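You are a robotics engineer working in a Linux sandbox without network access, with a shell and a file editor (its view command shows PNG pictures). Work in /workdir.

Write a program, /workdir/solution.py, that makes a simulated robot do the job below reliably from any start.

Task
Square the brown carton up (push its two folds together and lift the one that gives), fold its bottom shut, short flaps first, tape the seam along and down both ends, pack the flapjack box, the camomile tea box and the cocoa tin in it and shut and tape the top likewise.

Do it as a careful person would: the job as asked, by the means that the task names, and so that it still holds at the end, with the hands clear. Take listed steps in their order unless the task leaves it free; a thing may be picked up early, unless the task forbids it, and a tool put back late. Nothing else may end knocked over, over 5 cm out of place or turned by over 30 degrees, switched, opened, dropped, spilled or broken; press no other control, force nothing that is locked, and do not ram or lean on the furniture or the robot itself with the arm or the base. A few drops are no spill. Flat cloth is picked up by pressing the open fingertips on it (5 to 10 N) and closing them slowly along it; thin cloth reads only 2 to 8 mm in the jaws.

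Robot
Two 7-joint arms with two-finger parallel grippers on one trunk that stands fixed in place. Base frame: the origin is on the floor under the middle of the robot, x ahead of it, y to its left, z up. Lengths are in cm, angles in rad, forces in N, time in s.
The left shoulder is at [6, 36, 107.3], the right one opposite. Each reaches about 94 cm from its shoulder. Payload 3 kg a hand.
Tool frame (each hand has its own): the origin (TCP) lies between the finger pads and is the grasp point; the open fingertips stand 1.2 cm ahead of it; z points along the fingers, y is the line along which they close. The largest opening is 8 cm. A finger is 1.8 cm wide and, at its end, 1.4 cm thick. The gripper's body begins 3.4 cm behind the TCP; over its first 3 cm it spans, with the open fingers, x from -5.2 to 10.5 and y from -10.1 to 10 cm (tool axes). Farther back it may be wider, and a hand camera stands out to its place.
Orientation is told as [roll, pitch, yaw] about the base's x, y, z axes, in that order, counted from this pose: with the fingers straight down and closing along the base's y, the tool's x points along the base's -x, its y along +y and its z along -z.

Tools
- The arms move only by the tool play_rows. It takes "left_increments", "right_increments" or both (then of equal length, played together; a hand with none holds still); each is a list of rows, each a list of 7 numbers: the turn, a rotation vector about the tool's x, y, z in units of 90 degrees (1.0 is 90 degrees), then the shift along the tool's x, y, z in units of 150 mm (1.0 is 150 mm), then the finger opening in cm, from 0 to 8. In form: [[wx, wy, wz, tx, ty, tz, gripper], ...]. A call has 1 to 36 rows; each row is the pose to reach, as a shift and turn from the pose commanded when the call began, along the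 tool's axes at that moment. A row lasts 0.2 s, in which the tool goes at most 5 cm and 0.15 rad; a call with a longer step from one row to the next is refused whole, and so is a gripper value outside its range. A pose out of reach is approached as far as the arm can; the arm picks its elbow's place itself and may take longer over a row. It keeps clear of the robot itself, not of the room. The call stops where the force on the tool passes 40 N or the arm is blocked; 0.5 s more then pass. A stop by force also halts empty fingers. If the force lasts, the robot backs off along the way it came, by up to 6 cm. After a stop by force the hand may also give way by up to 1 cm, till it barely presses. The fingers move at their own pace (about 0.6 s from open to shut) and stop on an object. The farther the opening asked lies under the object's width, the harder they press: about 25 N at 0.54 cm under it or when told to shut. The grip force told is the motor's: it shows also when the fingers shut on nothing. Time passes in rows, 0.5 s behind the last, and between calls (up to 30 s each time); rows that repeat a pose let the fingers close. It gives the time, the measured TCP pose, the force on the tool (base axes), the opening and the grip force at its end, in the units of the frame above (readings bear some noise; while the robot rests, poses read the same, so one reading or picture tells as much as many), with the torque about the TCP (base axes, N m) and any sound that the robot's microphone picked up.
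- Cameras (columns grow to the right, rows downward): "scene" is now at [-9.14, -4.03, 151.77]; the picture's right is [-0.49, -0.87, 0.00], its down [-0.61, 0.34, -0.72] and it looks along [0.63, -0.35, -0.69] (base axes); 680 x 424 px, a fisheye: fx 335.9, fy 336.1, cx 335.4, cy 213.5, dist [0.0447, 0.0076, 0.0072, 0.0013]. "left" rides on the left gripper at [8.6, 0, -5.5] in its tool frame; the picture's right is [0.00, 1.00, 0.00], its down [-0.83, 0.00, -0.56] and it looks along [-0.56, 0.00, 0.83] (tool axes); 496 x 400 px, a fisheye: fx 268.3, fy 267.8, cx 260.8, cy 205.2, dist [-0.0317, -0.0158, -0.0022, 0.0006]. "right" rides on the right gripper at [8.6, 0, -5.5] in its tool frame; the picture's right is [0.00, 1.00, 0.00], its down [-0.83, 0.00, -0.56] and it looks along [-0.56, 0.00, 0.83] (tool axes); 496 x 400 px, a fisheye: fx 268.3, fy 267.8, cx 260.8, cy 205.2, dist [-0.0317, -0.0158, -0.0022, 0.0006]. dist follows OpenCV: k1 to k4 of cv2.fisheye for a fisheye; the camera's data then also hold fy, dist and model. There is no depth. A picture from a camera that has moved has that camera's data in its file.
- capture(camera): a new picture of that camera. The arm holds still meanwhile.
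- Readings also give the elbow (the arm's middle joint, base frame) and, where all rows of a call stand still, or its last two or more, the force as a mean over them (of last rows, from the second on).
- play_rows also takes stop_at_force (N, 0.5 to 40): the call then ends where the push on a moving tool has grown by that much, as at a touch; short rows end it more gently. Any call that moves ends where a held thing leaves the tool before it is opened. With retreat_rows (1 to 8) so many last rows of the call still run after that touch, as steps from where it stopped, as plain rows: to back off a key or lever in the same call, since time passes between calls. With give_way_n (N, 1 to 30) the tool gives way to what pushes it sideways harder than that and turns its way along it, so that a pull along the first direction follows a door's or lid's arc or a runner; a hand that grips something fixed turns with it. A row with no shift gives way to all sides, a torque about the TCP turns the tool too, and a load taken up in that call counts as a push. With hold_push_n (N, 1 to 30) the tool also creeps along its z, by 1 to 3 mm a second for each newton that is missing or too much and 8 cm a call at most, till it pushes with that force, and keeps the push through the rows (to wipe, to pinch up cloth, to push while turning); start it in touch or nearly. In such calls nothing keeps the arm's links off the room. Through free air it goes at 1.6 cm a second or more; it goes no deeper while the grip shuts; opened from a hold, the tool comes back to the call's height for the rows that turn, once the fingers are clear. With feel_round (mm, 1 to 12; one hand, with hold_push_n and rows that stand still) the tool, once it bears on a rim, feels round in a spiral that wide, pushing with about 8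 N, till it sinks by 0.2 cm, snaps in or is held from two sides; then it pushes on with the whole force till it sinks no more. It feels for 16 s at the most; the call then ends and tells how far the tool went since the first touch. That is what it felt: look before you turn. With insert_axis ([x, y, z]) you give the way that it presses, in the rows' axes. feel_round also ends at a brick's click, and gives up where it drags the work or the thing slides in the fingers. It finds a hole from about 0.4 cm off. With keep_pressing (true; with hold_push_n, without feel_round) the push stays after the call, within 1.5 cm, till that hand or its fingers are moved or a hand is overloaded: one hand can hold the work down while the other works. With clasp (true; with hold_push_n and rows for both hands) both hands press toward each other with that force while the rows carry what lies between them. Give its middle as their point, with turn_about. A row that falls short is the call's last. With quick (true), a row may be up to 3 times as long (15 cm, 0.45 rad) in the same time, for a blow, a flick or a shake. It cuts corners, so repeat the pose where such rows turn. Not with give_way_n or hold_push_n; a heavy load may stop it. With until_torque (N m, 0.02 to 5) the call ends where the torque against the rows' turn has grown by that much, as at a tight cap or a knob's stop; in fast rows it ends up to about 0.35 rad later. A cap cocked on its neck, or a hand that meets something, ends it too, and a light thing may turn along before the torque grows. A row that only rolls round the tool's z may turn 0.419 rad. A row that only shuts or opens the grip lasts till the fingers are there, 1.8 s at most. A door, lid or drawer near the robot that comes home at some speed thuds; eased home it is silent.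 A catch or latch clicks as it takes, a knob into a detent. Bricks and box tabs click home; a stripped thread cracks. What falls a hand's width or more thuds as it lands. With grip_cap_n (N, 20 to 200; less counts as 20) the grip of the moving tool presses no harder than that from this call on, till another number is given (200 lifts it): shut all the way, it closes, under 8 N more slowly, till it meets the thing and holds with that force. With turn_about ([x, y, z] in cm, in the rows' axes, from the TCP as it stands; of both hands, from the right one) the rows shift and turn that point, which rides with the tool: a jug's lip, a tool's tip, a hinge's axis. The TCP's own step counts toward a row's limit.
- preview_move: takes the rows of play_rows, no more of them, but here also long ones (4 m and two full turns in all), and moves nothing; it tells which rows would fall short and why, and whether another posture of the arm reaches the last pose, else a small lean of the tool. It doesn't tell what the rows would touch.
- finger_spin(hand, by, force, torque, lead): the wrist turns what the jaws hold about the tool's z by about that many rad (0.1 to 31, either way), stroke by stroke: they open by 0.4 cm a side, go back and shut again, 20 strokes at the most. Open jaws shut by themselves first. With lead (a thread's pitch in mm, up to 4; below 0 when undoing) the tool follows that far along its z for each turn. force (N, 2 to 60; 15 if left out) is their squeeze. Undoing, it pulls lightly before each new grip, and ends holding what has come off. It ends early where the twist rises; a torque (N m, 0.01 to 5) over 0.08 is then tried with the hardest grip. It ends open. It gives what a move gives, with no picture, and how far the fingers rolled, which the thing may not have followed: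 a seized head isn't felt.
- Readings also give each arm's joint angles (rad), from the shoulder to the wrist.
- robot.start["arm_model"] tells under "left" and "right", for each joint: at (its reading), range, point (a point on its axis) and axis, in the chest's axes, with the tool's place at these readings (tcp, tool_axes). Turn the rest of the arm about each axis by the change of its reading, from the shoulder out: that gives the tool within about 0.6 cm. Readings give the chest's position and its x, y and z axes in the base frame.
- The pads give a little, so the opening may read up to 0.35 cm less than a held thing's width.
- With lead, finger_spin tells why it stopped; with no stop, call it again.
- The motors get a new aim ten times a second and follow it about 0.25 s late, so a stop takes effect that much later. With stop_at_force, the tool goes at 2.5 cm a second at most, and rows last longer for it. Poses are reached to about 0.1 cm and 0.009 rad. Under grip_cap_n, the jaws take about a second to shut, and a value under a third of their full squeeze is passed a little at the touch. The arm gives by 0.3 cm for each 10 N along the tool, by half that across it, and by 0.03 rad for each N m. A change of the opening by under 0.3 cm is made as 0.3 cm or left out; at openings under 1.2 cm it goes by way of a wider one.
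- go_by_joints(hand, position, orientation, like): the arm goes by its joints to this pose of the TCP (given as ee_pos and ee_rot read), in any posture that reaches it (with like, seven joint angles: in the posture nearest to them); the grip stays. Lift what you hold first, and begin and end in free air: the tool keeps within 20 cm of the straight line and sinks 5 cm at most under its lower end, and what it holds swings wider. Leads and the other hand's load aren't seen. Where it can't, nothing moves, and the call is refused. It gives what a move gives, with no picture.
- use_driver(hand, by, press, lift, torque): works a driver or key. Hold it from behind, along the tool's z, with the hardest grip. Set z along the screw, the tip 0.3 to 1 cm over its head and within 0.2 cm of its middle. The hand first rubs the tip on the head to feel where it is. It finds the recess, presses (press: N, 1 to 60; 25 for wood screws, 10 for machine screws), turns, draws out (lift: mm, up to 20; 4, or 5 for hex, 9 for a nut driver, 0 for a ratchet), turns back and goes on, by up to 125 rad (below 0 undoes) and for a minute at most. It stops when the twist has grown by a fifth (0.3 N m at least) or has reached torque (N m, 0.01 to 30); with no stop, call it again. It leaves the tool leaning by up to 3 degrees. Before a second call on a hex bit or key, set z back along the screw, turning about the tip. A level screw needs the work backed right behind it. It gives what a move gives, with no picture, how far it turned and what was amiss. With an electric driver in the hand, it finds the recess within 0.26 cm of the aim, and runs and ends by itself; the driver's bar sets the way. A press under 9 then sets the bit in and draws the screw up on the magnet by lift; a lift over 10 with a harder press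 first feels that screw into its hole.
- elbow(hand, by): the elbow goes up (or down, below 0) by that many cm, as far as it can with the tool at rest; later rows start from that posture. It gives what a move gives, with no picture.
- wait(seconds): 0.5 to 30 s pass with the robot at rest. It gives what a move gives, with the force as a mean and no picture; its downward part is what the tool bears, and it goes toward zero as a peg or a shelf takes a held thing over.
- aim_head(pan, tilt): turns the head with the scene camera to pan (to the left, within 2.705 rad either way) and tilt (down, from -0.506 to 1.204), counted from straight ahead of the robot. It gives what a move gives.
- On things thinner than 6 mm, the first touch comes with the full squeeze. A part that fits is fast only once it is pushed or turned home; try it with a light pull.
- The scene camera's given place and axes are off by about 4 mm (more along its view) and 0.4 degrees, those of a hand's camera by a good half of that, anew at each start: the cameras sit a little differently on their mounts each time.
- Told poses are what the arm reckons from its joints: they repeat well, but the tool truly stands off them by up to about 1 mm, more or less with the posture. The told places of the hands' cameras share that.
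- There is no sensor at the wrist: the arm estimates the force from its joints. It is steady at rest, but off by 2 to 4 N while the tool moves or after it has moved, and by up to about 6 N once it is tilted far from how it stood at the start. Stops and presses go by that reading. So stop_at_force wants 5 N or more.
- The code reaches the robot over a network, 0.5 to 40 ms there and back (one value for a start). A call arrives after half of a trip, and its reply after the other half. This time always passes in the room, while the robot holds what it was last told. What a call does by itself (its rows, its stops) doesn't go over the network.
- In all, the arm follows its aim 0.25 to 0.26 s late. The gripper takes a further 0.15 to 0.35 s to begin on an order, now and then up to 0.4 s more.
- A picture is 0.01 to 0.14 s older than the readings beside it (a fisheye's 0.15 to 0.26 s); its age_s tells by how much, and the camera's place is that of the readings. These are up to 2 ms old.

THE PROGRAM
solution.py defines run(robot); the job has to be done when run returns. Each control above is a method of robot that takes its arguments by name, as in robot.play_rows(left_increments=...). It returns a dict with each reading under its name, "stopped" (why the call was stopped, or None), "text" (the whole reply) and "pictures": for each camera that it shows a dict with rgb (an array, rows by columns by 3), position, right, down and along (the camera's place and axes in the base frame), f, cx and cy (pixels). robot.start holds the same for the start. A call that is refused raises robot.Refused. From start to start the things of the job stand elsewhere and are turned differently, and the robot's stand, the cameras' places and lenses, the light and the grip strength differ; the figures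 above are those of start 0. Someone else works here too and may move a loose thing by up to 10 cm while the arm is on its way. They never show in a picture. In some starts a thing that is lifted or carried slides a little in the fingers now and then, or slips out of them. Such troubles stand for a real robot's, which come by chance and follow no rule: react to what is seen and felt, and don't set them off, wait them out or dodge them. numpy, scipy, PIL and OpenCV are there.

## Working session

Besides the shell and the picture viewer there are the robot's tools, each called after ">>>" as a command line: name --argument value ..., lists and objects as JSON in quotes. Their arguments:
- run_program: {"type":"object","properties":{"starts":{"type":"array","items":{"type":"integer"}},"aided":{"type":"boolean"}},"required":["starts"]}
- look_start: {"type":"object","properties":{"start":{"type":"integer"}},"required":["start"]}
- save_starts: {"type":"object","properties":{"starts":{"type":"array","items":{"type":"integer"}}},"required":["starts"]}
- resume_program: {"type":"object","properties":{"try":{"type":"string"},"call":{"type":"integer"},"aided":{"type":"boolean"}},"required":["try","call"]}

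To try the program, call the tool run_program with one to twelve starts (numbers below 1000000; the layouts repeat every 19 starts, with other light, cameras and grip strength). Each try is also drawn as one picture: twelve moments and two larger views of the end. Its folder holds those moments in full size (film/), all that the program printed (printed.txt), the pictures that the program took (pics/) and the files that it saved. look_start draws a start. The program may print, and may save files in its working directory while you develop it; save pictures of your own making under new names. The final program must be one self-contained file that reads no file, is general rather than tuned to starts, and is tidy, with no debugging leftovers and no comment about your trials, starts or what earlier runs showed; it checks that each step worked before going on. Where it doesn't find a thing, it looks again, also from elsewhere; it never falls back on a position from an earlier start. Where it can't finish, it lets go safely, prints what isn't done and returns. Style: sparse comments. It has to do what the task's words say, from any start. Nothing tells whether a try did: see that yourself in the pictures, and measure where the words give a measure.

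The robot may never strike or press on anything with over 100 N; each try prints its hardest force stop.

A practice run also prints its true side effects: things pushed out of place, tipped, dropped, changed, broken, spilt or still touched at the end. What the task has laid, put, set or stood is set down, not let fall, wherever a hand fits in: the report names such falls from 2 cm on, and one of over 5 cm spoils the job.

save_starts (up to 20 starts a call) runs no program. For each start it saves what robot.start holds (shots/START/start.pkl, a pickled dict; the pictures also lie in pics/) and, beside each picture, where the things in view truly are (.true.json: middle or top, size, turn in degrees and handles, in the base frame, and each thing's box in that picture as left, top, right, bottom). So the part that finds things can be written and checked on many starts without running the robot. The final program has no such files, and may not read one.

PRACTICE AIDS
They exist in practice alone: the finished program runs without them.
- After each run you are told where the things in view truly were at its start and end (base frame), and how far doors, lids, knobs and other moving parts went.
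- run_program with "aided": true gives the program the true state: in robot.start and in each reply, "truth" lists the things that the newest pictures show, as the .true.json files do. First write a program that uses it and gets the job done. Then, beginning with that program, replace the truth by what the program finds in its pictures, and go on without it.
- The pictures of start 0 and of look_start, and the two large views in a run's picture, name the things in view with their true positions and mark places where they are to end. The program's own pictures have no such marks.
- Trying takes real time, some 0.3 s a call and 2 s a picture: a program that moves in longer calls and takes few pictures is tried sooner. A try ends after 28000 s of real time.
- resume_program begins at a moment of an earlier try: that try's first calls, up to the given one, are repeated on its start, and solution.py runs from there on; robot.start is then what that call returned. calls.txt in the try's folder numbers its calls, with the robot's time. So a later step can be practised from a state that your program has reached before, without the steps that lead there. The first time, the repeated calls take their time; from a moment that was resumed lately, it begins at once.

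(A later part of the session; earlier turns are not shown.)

View /tmp/a.png

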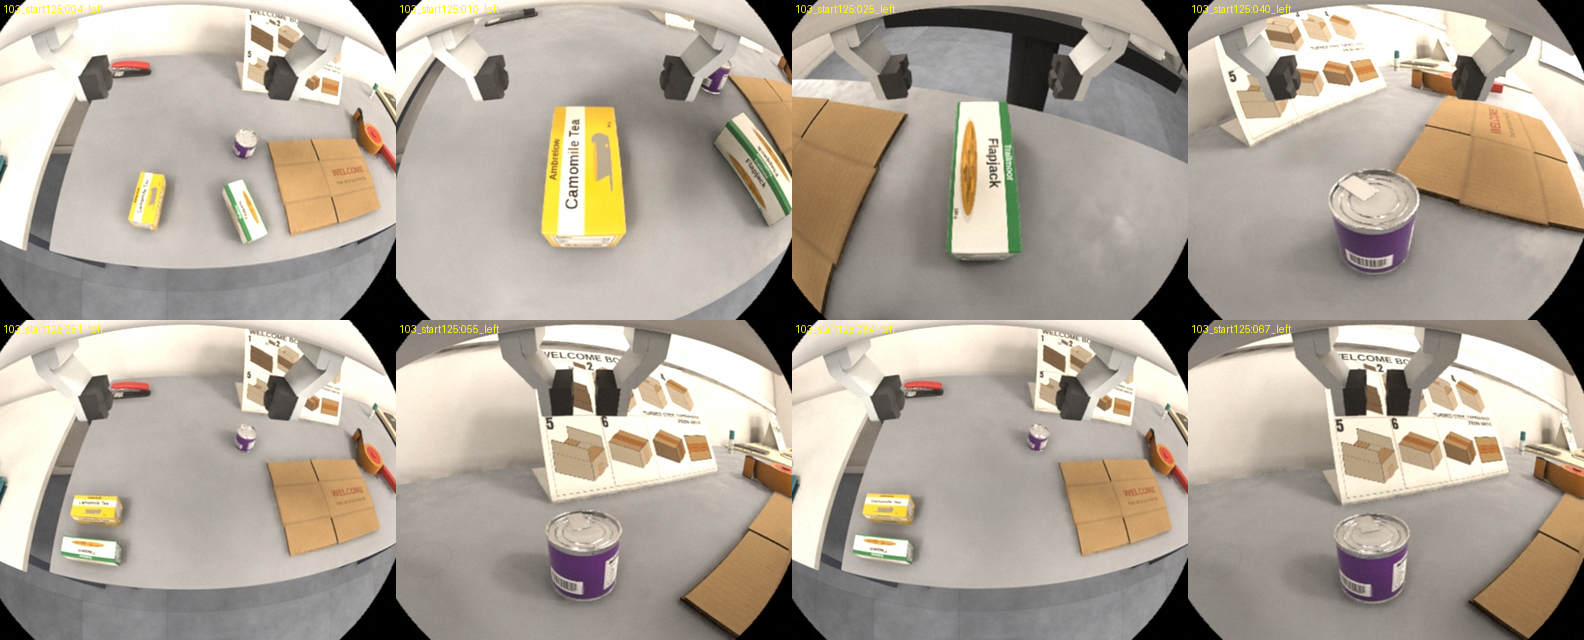

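```bash
cd /workdir; wc -l src/*.py solution.py; ls runs | tail -20
```

```text
   273 src/a_base.py
   105 src/b_things.py
   413 src/c_see.py
     9 src/c_truth.py
   989 src/d_job.py
    12 src/e_run.py
   163 src/z_dev.py
  1792 solution.py
  3756 total
100_start119
101_start114
102_start112
102_start114
102_start119
102_start68
102_start71
102_start74
103_start123
103_start124
103_start125
103_start126
103_start127
103_start128
103_start129
103_start130
103_start131
103_start132
103_start133
103_start134
```

```bash
cd /workdir; cat src/d_job.py | sed -n 1,520p
```

```text
LOOK_SIDE = {'left': 110, 'right': -70}
LOOK_JOINTS = {'left': (0.2, -0.2, 0.1, 2.3, 0.5, 0.8, -1.2), 'right': (-0.1, 0.35, 0.25, 1.6, 0.35, 1.3, -1.9)}
GUN_JOINTS = (-0.25, 0.7, 0, 1.6, 0, 0.9, 0)
REST_JOINTS = (0, 0, 0, 2, 0, 1.1, 0)
EDGE_JOINTS = (0, 0.55, 0.3, 1.6, 0.6, 1.3, -2.1)
FLIP_JOINTS = (-0.45, 0.7, 0.55, 2.35, 2.1, 1.2, -3.1)
SURVEY = {'left': Pose(V(58, 12, 113), down(0), 8.0), 'right': Pose(V(58, -42, 113), down(0), 8.0)}
LOOKOUTS = [('left', SURVEY['left']), ('right', SURVEY['right']),
            ('left', Pose(V(72, 22, 110), down(-80), 8.0)), ('right', Pose(V(72, -24, 110), down(80), 8.0)),
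            ('left', Pose(V(56, 36, 110), down(0), 8.0))]
ASIDE = {'left': Pose(V(56, 26, 106), down(-30), 8.0), 'right': Pose(V(56, -42, 108), down(0), 8.0)}
SEAM_YAW = -28
GUN_READY = Gun(V(66, -44, TABLE), -100)
GUN_HEIGHT, GUN_PITCH, ROLLER = 2.9, 14, V(-18.2, -3.6, 0)
FAR_END = {BOTTOM_UP: ((-5, -70), (-3.5, -74), (-2, -78), (-0.1, -82)),
           UPRIGHT: ((-4.5, -65), (-3.6, -68), (-2.4, -72), (-1, -77), (-0.1, -80))}
# The short wall's angle; the push; the left tool's tilt, height and shift; the right tool's tilt, radius and shift.
SQUARING = V((6, 1.1, 9, 0.43, 0, 15, 15, 0), (13, 1.0, 9, 0.43, 0, 15, 15, 0), (20, 0.9, 9, 0.43, 0, 15, 15, 0),
             (30, 0.7, 15, 0.65, 0, 15, 15, 0), (45, 0.5, 28, 1.1, 0.2, 15, 14.8, 0.2),
             (60, 0.3, 40, 1.45, 0.3, 15, 14.6, 0.3), (75, 0.2, 47, 1.7, 0, 20, 14.4, 0.35),
             (85, 0.1, 56, 2.8, 0, 20, 14.3, 0.35), (92, 0.1, 61, 3.4, -0.3, 20, 14.2, 0.35))
# The hand's pitch, its offset along the thing, and its offset from the seam.
PACKING = {TIN: (22, 0.0, 1.3), TEA: (17, 1.3, 1.3), FLAPJACK: (10, 0.0, 0.0)}
PACKING_DEPTH = 0.3


def hand_points(pose):
    half = pose.gap / 2
    points = [(0.9, half, 1.2), (-0.9, half, 1.2), (0.9, half + 1.4, 1.2), (-0.9, half + 1.4, 1.2),
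              (0, half + 2.6, -2.4), (1.8, 10.1, -3.4), (-1.8, 10.1, -3.4), (1.8, 5, -3.4), (-1.8, 5, -3.4),
              (-5.2, 1.7, -4.2), (10.3, 1.3, -5), (7.7, 1.3, -4.5), (4, 4, -12), (-4, 4, -12)]
    points = np.array(points)
    return pose.p + np.vstack([points, points * V(1, -1, 1)]) @ pose.R.T


def clearance(hand, pose, blocks):
    points, wrist = hand_points(pose), wrist_at(hand, pose)
    gaps = [min(b.distance(points).min(), b.distance(wrist) - 7) for b in blocks]
    return min(gaps + [points[:, 2].min() - TABLE + 0.5])


def can_take(hand, pose):
    middle = MIDDLE_YAW[hand]
    return spare_reach(hand, pose) > 1 and abs(wrap(yaw_of(pose.R), middle) - middle) < 140


def edge_press(angle):
    """How far to press on a flap's edge so that it follows the fingertip."""
    return np.interp(angle, (0, 8, 20, 40, 55, 82), (0.4, 0.5, 0.5, 0.35, 0.25, 0.1))


def gun_pose(roller, across, lean):
    """The hand's pose for a place of the gun's roller; at lean 0 the gun hangs straight down."""
    R = rot(across, -lean) @ frame(across, Z)
    return Pose(roller - R @ ROLLER, R @ rot(Y, GUN_PITCH))


def roller_at(pose):
    return pose.p + pose.R @ rot(Y, -GUN_PITCH) @ ROLLER


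def gun_raised(gun, angle):
    """The hand's pose with the gun's tail raised and its nose still on the table."""
    co, si = cs(angle)
    return Pose(gun.point(0, 0, 19.4 * si + GUN_HEIGHT * co + (0.3 if angle else 0)),
                down(gun.yaw, angle + GUN_PITCH))


class Job:
    def __init__(self, robot):
        self.robot, self.arms, self.eyes = robot, Arms(robot), Eyes()
        self.items, self.inside, self.tints, self.lookouts, self.nudges = {}, {}, {}, list(LOOKOUTS), 0
        self.front = self.left_edge = self.carton = self.gun = self.gun_home = self.work = None

    # Looking

    def go(self, high=104, **poses):
        """Rises, goes across and comes down."""
        ways = {}
        for hand, pose in poses.items():
            now = self.arms.aim[hand]
            ways[hand] = [now.at(max(now.p[2], high)), pose.at(max(pose.p[2], high)), pose]
        self.arms.travel(**ways)

    def look_pose(self, hand, around):
        side = toward(LOOK_SIDE[hand])
        return Pose(at_height(around + side * 20, 108.6), leaning(side, 25), 8.0)

    def stand_back(self, hands=HANDS):
        poses = {h: self.look_pose(h, self.work) for h in hands}
        self.go(**poses)
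        for h in hands:
            if np.abs(self.arms.joints(h) - LOOK_JOINTS[h]).max() > 0.6:
                self.arms.repose(h, poses[h], LOOK_JOINTS[h])

    def view(self, camera):
        view = View(self.arms.picture(camera), self.arms, self.tints.get(camera))
        self.tints.setdefault(camera, view.tint)
        return view

    def search(self, what, recognise, hands=HANDS):
        for hand, pose in self.lookouts:
            if hand in hands:
                self.go(**{hand: pose})
                found = recognise(self.view(hand))
                if found:
                    return found
        raise Trouble(f'the {what} is not to be seen')

    def see_carton(self, *stances, hands=HANDS):
        self.stand_back(hands)
        self.views = [self.view(h) for h in hands]
        self.carton = self.eyes.carton(self.views, self.carton, stances) or self.search(
            'carton', lambda view: self.eyes.carton([*self.views, view], self.carton, stances, 2), hands)
        return self.carton

    def survey(self):
        self.robot.aim_head(pan=-0.15, tilt=0.72)
        self.go(**SURVEY)
        views = [self.view(h) for h in HANDS]
        self.front, self.left_edge = self.eyes.table_edges(views)
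        self.work = V(max(self.front + 9.5, 62), -3, TABLE)
        self.carton = self.eyes.flat_carton(views) or self.search('carton', lambda v: self.eyes.flat_carton([v]))
        self.gun = self.eyes.gun(views[1]) or self.search('tape gun', self.eyes.gun)
        for name in SIZES:
            self.items[name] = self.eyes.item(views[0], name) or self.find_item(name)

    # The things to pack

    def find_item(self, name):
        self.items[name] = self.search(name, lambda view: self.eyes.item(view, name))
        return self.items[name]

    def see_item(self, name):
        self.items[name] = self.eyes.item(self.view('left'), name) or self.find_item(name)
        return self.items[name]

    def obstacles(self, name):
        others = [item for other, item in self.items.items() if other != name]
        return others + (self.carton.blocks() if self.carton.stance != LYING else [])

    def plan_hold(self, item, grips, depth):
        """The best hold on an item among (pitch, offset toward the camera), or None."""
        gap = min(8.0, item.size[1] + 2.6)
        holds = []
        for yaw in range(-180, 180, 30) if item.round else (item.yaw, item.yaw + 180):
            for pitch, offset in grips:
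                if abs(offset) > item.size[0] / 2 - 2:
                    continue
                spot = item.place - toward(yaw) * offset + Z * (item.size[2] - depth)
                pose = Pose(spot, down(yaw, pitch), gap)
                room = clearance('left', pose, self.obstacles(item.name))
                cost = abs(pitch) / 15 + abs(offset) / 2 + abs(wrap(yaw + 70)) / 150 - min(room, 2)
                cost += np.linalg.norm(turn_between(pose.R, self.arms.aim['left'].R)) / 6
                if room > 0.4 and can_take('left', pose):
                    holds.append((-cost, pose))
        return best(holds)[1] if holds else None

    def take(self, name, grips, depth, high):
        """Grips an item after a last look from just above it; gives None if no hold suits."""
        for _ in range(5):
            before = self.items[name]
            plan = self.plan_hold(before, grips, depth)
            if not plan:
                return None
            self.go(high, left=plan + Z * 9)
            item = self.see_item(name)
            plan = self.plan_hold(item, grips, depth)
            if plan and apart(item.place, before.place) < 2.5 and abs(wrap(item.yaw - before.yaw, 0, 180)) < 20:
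                now = self.arms.aim['left']
                above = apart(plan.p, now.p) < 5 and np.linalg.norm(turn_between(plan.R, now.R)) < 0.6
                self.go(TABLE if above else high, left=plan + Z * 5)
                self.arms.approach('left', plan)
                self.arms.grip('left', item.size[1], 0.9, force=20)
                return plan
            self.lookouts.append(self.lookouts.pop(0))
        raise Trouble(f'the {name} does not stay put')

    def rake(self, name, high):
        """Draws an item that no hold reaches toward the arm, with the fingertips on its top."""
        for again in (True, False):
            item = self.items[name]
            way = unit(at_height(SHOULDER['left'] - item.place, 0))
            if self.carton.stance != LYING and apart(item.place, self.carton.place) < 25:
                way = unit(item.place - self.carton.place)
            ends = [item.place + toward(item.yaw) * k * (item.size[0] / 2 - 2.5) for k in (0, 0.5, -0.5, 1, -1)]
            poses = [tip_at(p + Z * item.size[2], leaning(way, 38), 0.9, 1.0) for p in ends]
            pose = next((p for p in poses if spare_reach('left', p) > 0), None)
            pose = pose or max(poses, key=lambda p: spare_reach('left', p))
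            if again:
                self.go(high, left=pose + Z * 8 + way * 3)
                self.see_item(name)
        self.go(pose.p[2] + 6, left=pose + Z * 1.2)
        self.arms.move('left', pose - Z * 0.25, step=0.3)
        self.arms.move('left', pose - Z * 0.25 + way * 9, step=1.2)
        self.items[name] = replace(self.items[name], place=self.items[name].place + way * 8)
        self.arms.travel(left=[pose + way * 9 + Z * 10])
        self.see_item(name)

    def slots(self):
        return [V(max(self.front + 7, 56) + 9.5 * k, min(self.left_edge - 8.5, 33), TABLE) for k in range(3)]

    def park(self, name, high):
        grips = [(pitch, offset) for pitch in (0, -12, -25, 20) for offset in (0, 3, -3)]
        for _ in range(3):
            hold = self.take(name, grips, 1.5, high)
            if hold:
                break
            self.rake(name, high)
        require(hold, f'the {name} is out of reach')
        self.set_aside(name, hold)

    def set_down(self, goal, gap):
        """Lowers what the left hand holds till it rests, and lets go."""
        rests = self.arms.touch('left', goal, 14, 0.3) or self.arms.touch('left', goal - Z * 1.2, 6)
        require(rests, 'nothing bears the load')
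        self.arms.release('left', gap)

    def set_aside(self, name, hold):
        item, others = self.items[name], self.obstacles(name)
        spread = np.linspace(-7, 7, 8)[:, None] * Y
        slot = min(self.slots(), key=lambda s: apart(s, item.place) + 100 * sum(
            b.distance(s + spread).min() < 5 for b in others))
        turn = rot(Z, -90 - yaw_of(hold.R))
        goal = Pose(slot + turn @ (hold.p - item.place) + Z * 0.1, turn @ hold.R)
        route = np.linspace(item.place, slot, 12)
        lift = Z * max([3.5] + [b.size[2] + 1.5 for b in others if b.distance(route).min() < 8])
        shut = hold.opened(0.0)
        self.arms.play({'left': self.arms.unwound('left', [shut + lift, goal + lift])}, step=3)
        self.set_down(goal, hold.gap)
        self.items[name] = replace(item, place=slot, yaw=90)
        self.arms.travel(left=[goal + Z * 9])

    def clear_table(self):
        """Sets the three things down in a row at the left, out of the carton's way."""
        self.go(right=ASIDE['right'])
        for _ in range(9):
            waiting = [item for item in self.items.values() if min(apart(item.place, s) for s in self.slots()) > 2]
            if not waiting:
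                return
            item = min(waiting, key=lambda i: -i.place[1] + 50 * (not self.plan_hold(i, [(0, 0), (-25, 0)], 1.5)))
            try:
                self.park(item.name, 88)
            except Trouble as trouble:
                self.recover(trouble)
                self.find_item(item.name)
        raise Trouble('the table is not clear')

    # Squaring the carton up

    def see_flat(self):
        middle = self.carton.place + self.carton.along * 7.5
        self.go(90, left=ASIDE['left'], right=Pose(at_height(middle - X * 6, 106), down(0), 8.0))
        self.carton = (self.eyes.flat_carton([self.view('right')]) or
                       self.search('carton', lambda view: self.eyes.flat_carton([view])))
        return self.carton

    def slide_flat(self):
        """Slides the flat carton to where both hands reach its folds."""
        gun_side = max(self.gun.point(7.6, 2.5)[1] + 5.4, self.gun.point(-11)[1], self.gun.point(19)[1])
        goal = Carton(LYING, V(66, np.clip(gun_side + 33, -10, -5), TABLE), -94)

        def pressing(flat, along, height, swing=90, pitch=0):
            return tip_at(flat.place + flat.along * along + Z * height, down(flat.yaw + swing, pitch),
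                          0.9 if pitch else 0, 3.0)

        for _ in range(6):
            flat = self.see_flat()
            if apart(flat.place, goal.place) < 2.5 and abs(flat.yaw - goal.yaw) < 3.5:
                return flat
            reach = next((k for k in (21, 18, 15) if (flat.place + flat.along * k)[0] > self.front + 3), 12)
            spots, end = {'left': (-6, 0.55, -36 - (flat.yaw + goal.yaw) / 2, -18), 'right': (reach, 0.9)}, goal
            if spare_reach('left', pressing(flat, *spots['left'])) < 2:
                middle = flat.place + flat.along * 7.5
                shift = V(min(0, 65 - middle[0]), goal.place[1] - 7.5 - middle[1], 0)
                ends = [replace(flat, place=flat.place + shift + V(-0.3, 1, 0) * k) for k in range(12)]
                end = next((e for e in ends if spare_reach('left', pressing(e, *spots['left'])) > 4), ends[-1])
                spots = {'right': (7.5, 0.9)}
            stages = [replace(flat, place=flat.place + (end.place - flat.place) * k,
                              yaw=flat.yaw + (end.yaw - flat.yaw) * k) for k in np.linspace(0, 1, 9)]
            ways = {h: [pressing(stage, *spot) for stage in stages] for h, spot in spots.items()}
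            self.go(90, **{h: w[0] + Z * 1.5 for h, w in ways.items()})
            self.arms.play({h: w[:1] for h, w in ways.items()}, step=0.4)
            self.arms.play(ways, step=1.5, turn=0.06)
            self.arms.play({h: [w[-1] + Z * 3] for h, w in ways.items()})
            self.carton = end
        raise Trouble('the flat carton does not slide into place')

    def push_folds(self, tube):
        """Pushes the two folds together and follows the one that rises."""
        A = self.arms

        def squeezing(angle, slack=0.0):
            push, tilt, height, shift, right_tilt, radius, right_shift = (
                np.interp(angle, SQUARING[:, 0], column) for column in SQUARING.T[1:])
            a, (co, si) = tube.along, cs(angle)
            left_fold, hinge = tube.place - a * HALF_LENGTH, tube.place + a * HALF_LENGTH + Z * BOARD
            return (tip_at(left_fold + a * (push + shift - slack) + Z * height, leaning(-a, tilt, False), 0.9, 4.0),
                    tip_at(hinge + a * (radius * co + right_shift - push + slack) + Z * (radius * si - 0.15 * co),
                           leaning(a, right_tilt, False), 0.9, 4.0))

        def catches(angle):
            A.both(*zip(squeezing(angle, 2.2)), step=0.5)
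            A.both(*zip(squeezing(angle)), step=0.3)
            return (A.force('right') - A.force('left')) @ tube.along > 13

        # A fold that stands off the table has to be felt for, or it slides up the finger.
        tries = tube.skew + V(0.7, 2, -0.6, 3.3, -1.9) if tube.skew > 8 else [2]
        left, right = squeezing(tries[0], 2.2)
        self.go(94, left=left + Z * 2, right=right + Z * 2)
        self.carton = replace(tube, skew=30)
        first = next(filter(catches, tries), None)
        require(first, 'the fingers missed the folds')
        if first > 8:
            self.carton = tube = replace(self.carton, place=V(66, -7, TABLE), yaw=-94)
            A.both(*zip(squeezing(first)), step=0.8, turn=0.03)
        for angle in SQUARING[SQUARING[:, 0] > first, 0]:
            A.both(*zip(squeezing(angle)), step=min(1.0, angle / 15), turn=0.06)
        A.move('left', A.aim['left'] - tube.along * 1.5, A.aim['left'] - tube.along * 3 + Z * 5, step=1.5)
        return tube

    def fold_first_flap(self, tube):
        """Holds the open tube down and folds a short bottom flap in, which keeps it square."""
        A, c, a, b = self.arms, tube.place, tube.along, tube.across
        press = tip_at(c - a * 7 + Z * 15.35, down(heading(b)), gap=6.0)
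        A.travel(left=[A.aim['left'].at(96) - a * 5, press + Z * 4 - a * 5, press + Z * 1.2])
        A.move('left', press - Z * 0.6, step=0.4)
        require(A.force('left')[2] > 7, 'the carton did not open')
        A.move('right', A.aim['right'] + Z * 3 + a * 3, step=1)

        def pushing(angle, radius, swing):
            co, si = cs(angle)
            fingers = b * cs(swing)[1] - a * cs(swing)[0]
            stand_off = BOARD + 1.4 * abs(cs(angle - swing)[1])
            point = c + a * 10.65 - b * 5.2 + Z * 10 - (b * co + a * si) * radius + (a * co - b * si) * stand_off
            return tip_at(point, frame(fingers, Z))

        start = pushing(-15, 5.5, 0)
        A.travel(right=[A.aim['right'].at(96) + a * 10, start + Z * 10 + a * 4, start])
        stroke = [pushing(*w) for w in ((10, 5.5, 0), (30, 5.5, 5), (50, 5.5, 10), (70, 5, 18), (90, 4.5, 25))]
        A.move('right', *stroke, pushing(96, 4.2, 30), step=1.0)
        A.move('left', press + Z * 3, step=0.6)
        A.move('right', *stroke[::-1], start + a * 6, step=1.5)
        self.carton = replace(tube, skew=87)

    def stand_up(self, tube):
        """Pinches a corner of the upper bottom flap and tips the tube onto its top flaps."""
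        A = self.arms
        lying = np.column_stack([tube.along, tube.across, Z])
        standing = np.column_stack([-Y, -Z, X])
        co, si = cs(tube.skew)
        middle = tube.place + tube.along * 7.5 * co + Z * (7.5 * si + 0.2)
        corner, fingers = V(8.5 + 7.5 * co, -11.5, 7.5 * si + BOARD), frame(V(-1, 1, 0), V(-1, -1, 0))
        pinch = Pose(middle + lying @ corner, lying @ fingers, 4.0)
        self.go(left=ASIDE['left'].at(110))
        self.go(right=Pose(pinch.p + tube.along * 12 + Z * 8, down(-90, 45), 4.0))
        A.travel(right=[Pose(pinch.p + tube.along * 10 - tube.across * 3, frame(-tube.along, Z)),
                        pinch - pinch.R[:, 2] * 6])
        A.move('right', pinch, step=1)
        A.grip('right', BOARD, 0.2)
        goal, ways = V(66, -10, TABLE), []
        for share in np.linspace(0, 1, 10):
            R = blend(np.eye(3), standing @ lying.T, share) @ lying
            height = 13.05 * abs(R[2, 1]) + 7.7 * abs(R[2, 2]) + 1.0 + 1.5 * share
            ways.append(Pose(at_height(middle + (goal - middle) * share, TABLE + height) + R @ corner, R @ fingers))
        self.carton = Carton(BOTTOM_UP, goal, -90)
        A.move('right', *ways, step=2, turn=0.09)
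        A.touch('right', ways[-1] - Z * 2.5, 12, 0.3)
        A.release('right', 4.0)
        A.travel(right=[A.aim['right'] - ways[-1].R[:, 2] * 7])

    def square_up(self):
        for _ in range(6):
            tube = self.slide_flat() if self.carton.skew < 8 else self.see_carton(LYING, BOTTOM_UP)
            if tube.stance == BOTTOM_UP:
                return
            if tube.skew > 72:
                self.stand_up(tube)
            else:
                self.fold_first_flap(self.push_folds(tube))
        raise Trouble('the carton does not stand')

    def bring_to_place(self, box):
        """Turns and slides the open carton by a long flap to where both arms can work on it."""
        A = self.arms
        for _ in range(4):
            turn = wrap(SEAM_YAW - box.yaw)
            if apart(box.place, self.work) < 1.8 and abs(turn) < 3.5:
                return box
            angle = box.flaps['right']
            pinch = Pose(box.flap_point('right', angle, FLAP - 1.2, BOARD / 2),
                         rot(box.along, -angle * (abs(angle) > 5)) @ down(box.yaw), 4.0)
            self.go(left=ASIDE['left'].at(110))
            self.go(106, right=pinch - pinch.R[:, 2] * 4)
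            A.move('right', pinch, step=1.5)
            A.grip('right', BOARD, 0.2)
            ways = [Pose(box.place + (self.work - box.place) * k + rot(Z, turn * k) @ (pinch.p - box.place),
                         rot(Z, turn * k) @ pinch.R) for k in np.linspace(0, 1, 7)]
            self.carton = replace(box, place=self.work, yaw=SEAM_YAW)
            A.move('right', *[w + Z * 0.3 for w in ways], ways[-1], step=2, turn=0.1)
            A.release('right', 4.0)
            A.travel(right=[ways[-1] + Z * 6])
            box = self.see_carton(box.stance)
        raise Trouble('the carton does not stay in its place')

    # Folding

    def fold_short_flap(self, box, side):
        """Starts the flap by its edge, then bends it well in, since it springs back."""
        hand = 'right' if side == 'far' else 'left'
        out, beside = box.outward(side), box.outward(hand)
        R = leaning(beside, -8)

        def by_edge(angle, press):
            return tip_at(box.flap_point(side, angle, FLAP, 0.25) + beside * 3.3 - Z * press, R, -0.9)

        def by_face(angle, press):
            corner = 1.4 * np.clip((90 - angle) / 5, -1, 1)
            spot = box.flap_point(side, angle, 4.5 + corner) + out * corner
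            return tip_at(spot + beside * 3.3 - Z * press, R, -0.9)

        rest, high = box.flaps[side], box.rim + 13
        self.go(**{OTHER[hand]: ASIDE[OTHER[hand]].at(110)})
        if rest < 25:
            self.go(high, **{hand: by_edge(rest, -1.2)})
            self.arms.move(hand, *[by_edge(a, edge_press(a)) for a in np.linspace(rest, 92, 12)], step=0.6)
            back = ((75, 0), (55, 0), (40, -0.3), (30, -1))
            self.arms.move(hand, *[by_edge(*w) for w in back], by_face(30, -0.5), step=1.5)
        else:
            self.go(high, **{hand: by_face(min(rest, 50) - 8, -1)})
        self.arms.move(hand, *[by_face(a, 0.15) for a in (45, 55, 70, 85, 95, 108, 122)], step=0.7)
        self.arms.move(hand, *[by_face(a, 0) for a in (105, 95, 85, 70, 55)], by_face(55, -9), step=1.5)

    def bend_out(self, box, angle):
        """Bends both long flaps outward at once, so that the carton stays where it is."""
        def bending(side, angle):
            return tip_at(box.flap_point(side, angle, 6, 0), leaning(box.outward(side), 8), 0.9, 6.0)

        first = {h: np.clip(1.4 * box.flaps[h] + 5, 10, 26) for h in HANDS}
        self.go(**{h: bending(h, first[h]) + Z * 3 for h in HANDS})
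        self.arms.play({h: [bending(h, a) for a in np.linspace(first[h], angle, 7)] for h in HANDS}, step=0.8)
        self.arms.play({h: [bending(h, min(angle + k, 8)) for k in (20, 40, 60)] for h in HANDS}, step=1.0)
        return self.see_carton(box.stance)

    def fold_short_flaps(self, box):
        waiting = ['far', 'near']
        for _ in range(5):
            if max(box.long_flaps) > (4 if box.stance == UPRIGHT else 11):
                box = self.bring_to_place(self.bend_out(box, -38))
            self.fold_short_flap(box, waiting.pop(0))
            box = self.see_carton(box.stance)
            waiting = waiting or [side for side in ('far', 'near') if box.flaps[side] < 47]
            if not waiting:
                return box
        raise Trouble('a short flap does not stay folded')

    def seam_hold(self, box, press, gap=2.5):
        spot = at_height(box.place - box.along * 7.5, box.rim + BOARD - press)
        return tip_at(spot, down(box.yaw, -40), 0.9, gap)

    def press_seam(self, box):
        for press in (0.65, 0.9, 1.15):
            self.arms.move('left', self.seam_hold(box, press), step=0.3)
            if self.arms.force('left')[2] > 22:
                break
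        require(self.arms.force('left')[2] > 10, 'the long flaps are not held')

    def fold_long_flaps(self, box):
        """Folds both long flaps over the short ones by their edges; the left hand then holds the seam shut."""
        A, s, t = self.arms, box.along, box.across

        def right_at(angle, press, radius=FLAP):
            spot = box.flap_point('right', angle, radius) + s * 7 - Z * press
            return tip_at(spot, leaning(-t, 30), 0.9 * np.clip((angle - 65) / 10, 0, 1))

        def left_at(angle, press):
            return tip_at(box.flap_point('left', angle, FLAP, 0.25) - s * 7.5 - Z * press, down(box.yaw, -40), 0.9)

        def press_edge(hand, pose_at, last):
            first = box.flaps[hand]
            self.go(box.rim + 13, **{hand: pose_at(first, -1.2)})
            A.move(hand, pose_at(first, 0.4), step=0.4)
            A.move(hand, *[pose_at(a, edge_press(a)) for a in np.linspace(first, max(first, last), 8)], step=0.5)

        if box.flaps['right'] < 30:
            shorts = tip_at(at_height(box.place + t * 3.2, box.rim - 2.5), down(box.yaw - 90), gap=8.0)
            lead = s * 0.8 * (int(box.flaps['near'] > 66) - int(box.flaps['far'] > 66))
            self.go(box.rim + 13, left=shorts + lead + Z * 8)
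            A.move('left', shorts + lead + Z * 5.7, shorts + Z * 2.5, step=1)
            A.move('left', shorts, step=0.5)
            press_edge('right', right_at, 42)
            A.move('left', shorts + Z * 4, step=0.7)
            A.travel(left=[shorts + Z * 13, shorts + Z * 15 + t * 9 - s * 4])
        else:
            press_edge('right', right_at, 42)
        A.move('right', *[right_at(max(a, box.flaps['right']), 0.3) for a in (54, 65)], step=0.6)
        press_edge('left', left_at, 55)
        A.move('right', right_at(77, 0.3, 6.4), right_at(90, 0.3, 5.4), step=0.6)
        A.move('left', left_at(70, 0.15), left_at(82, 0.1), self.seam_hold(box, 0.1, 0.0), step=0.6)
        A.move('left', self.seam_hold(box, 0.1))
        self.press_seam(box)
        A.move('right', A.aim['right'] + Z * 3, A.aim['right'] + Z * 12 - t * 12, step=2)

    # The tape gun

    def awkward(self, gun):
        """Whether the gun stands on edge, or its tail lies too near the carton or out of reach."""
        hold = self.tail_hold(gun, GUN_READY)[0]
        return (gun.on_edge or clearance('right', hold, self.carton.blocks()) < 1.5 or
                hold.p[0] > 86 or spare_reach('right', hold) < 0)

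    def see_gun(self, pose):
        """Looks at the gun from above a pose, or failing that from afar."""
        gun = None
        if pose:
            hover = pose.opened(8.0) + Z * 14
            self.go(100, right=ASIDE['right'].at(104))
            self.arms.repose('right', hover.at(100), GUN_JOINTS)
            self.arms.travel(right=[hover])
            gun = self.eyes.gun(self.view('right'))
```

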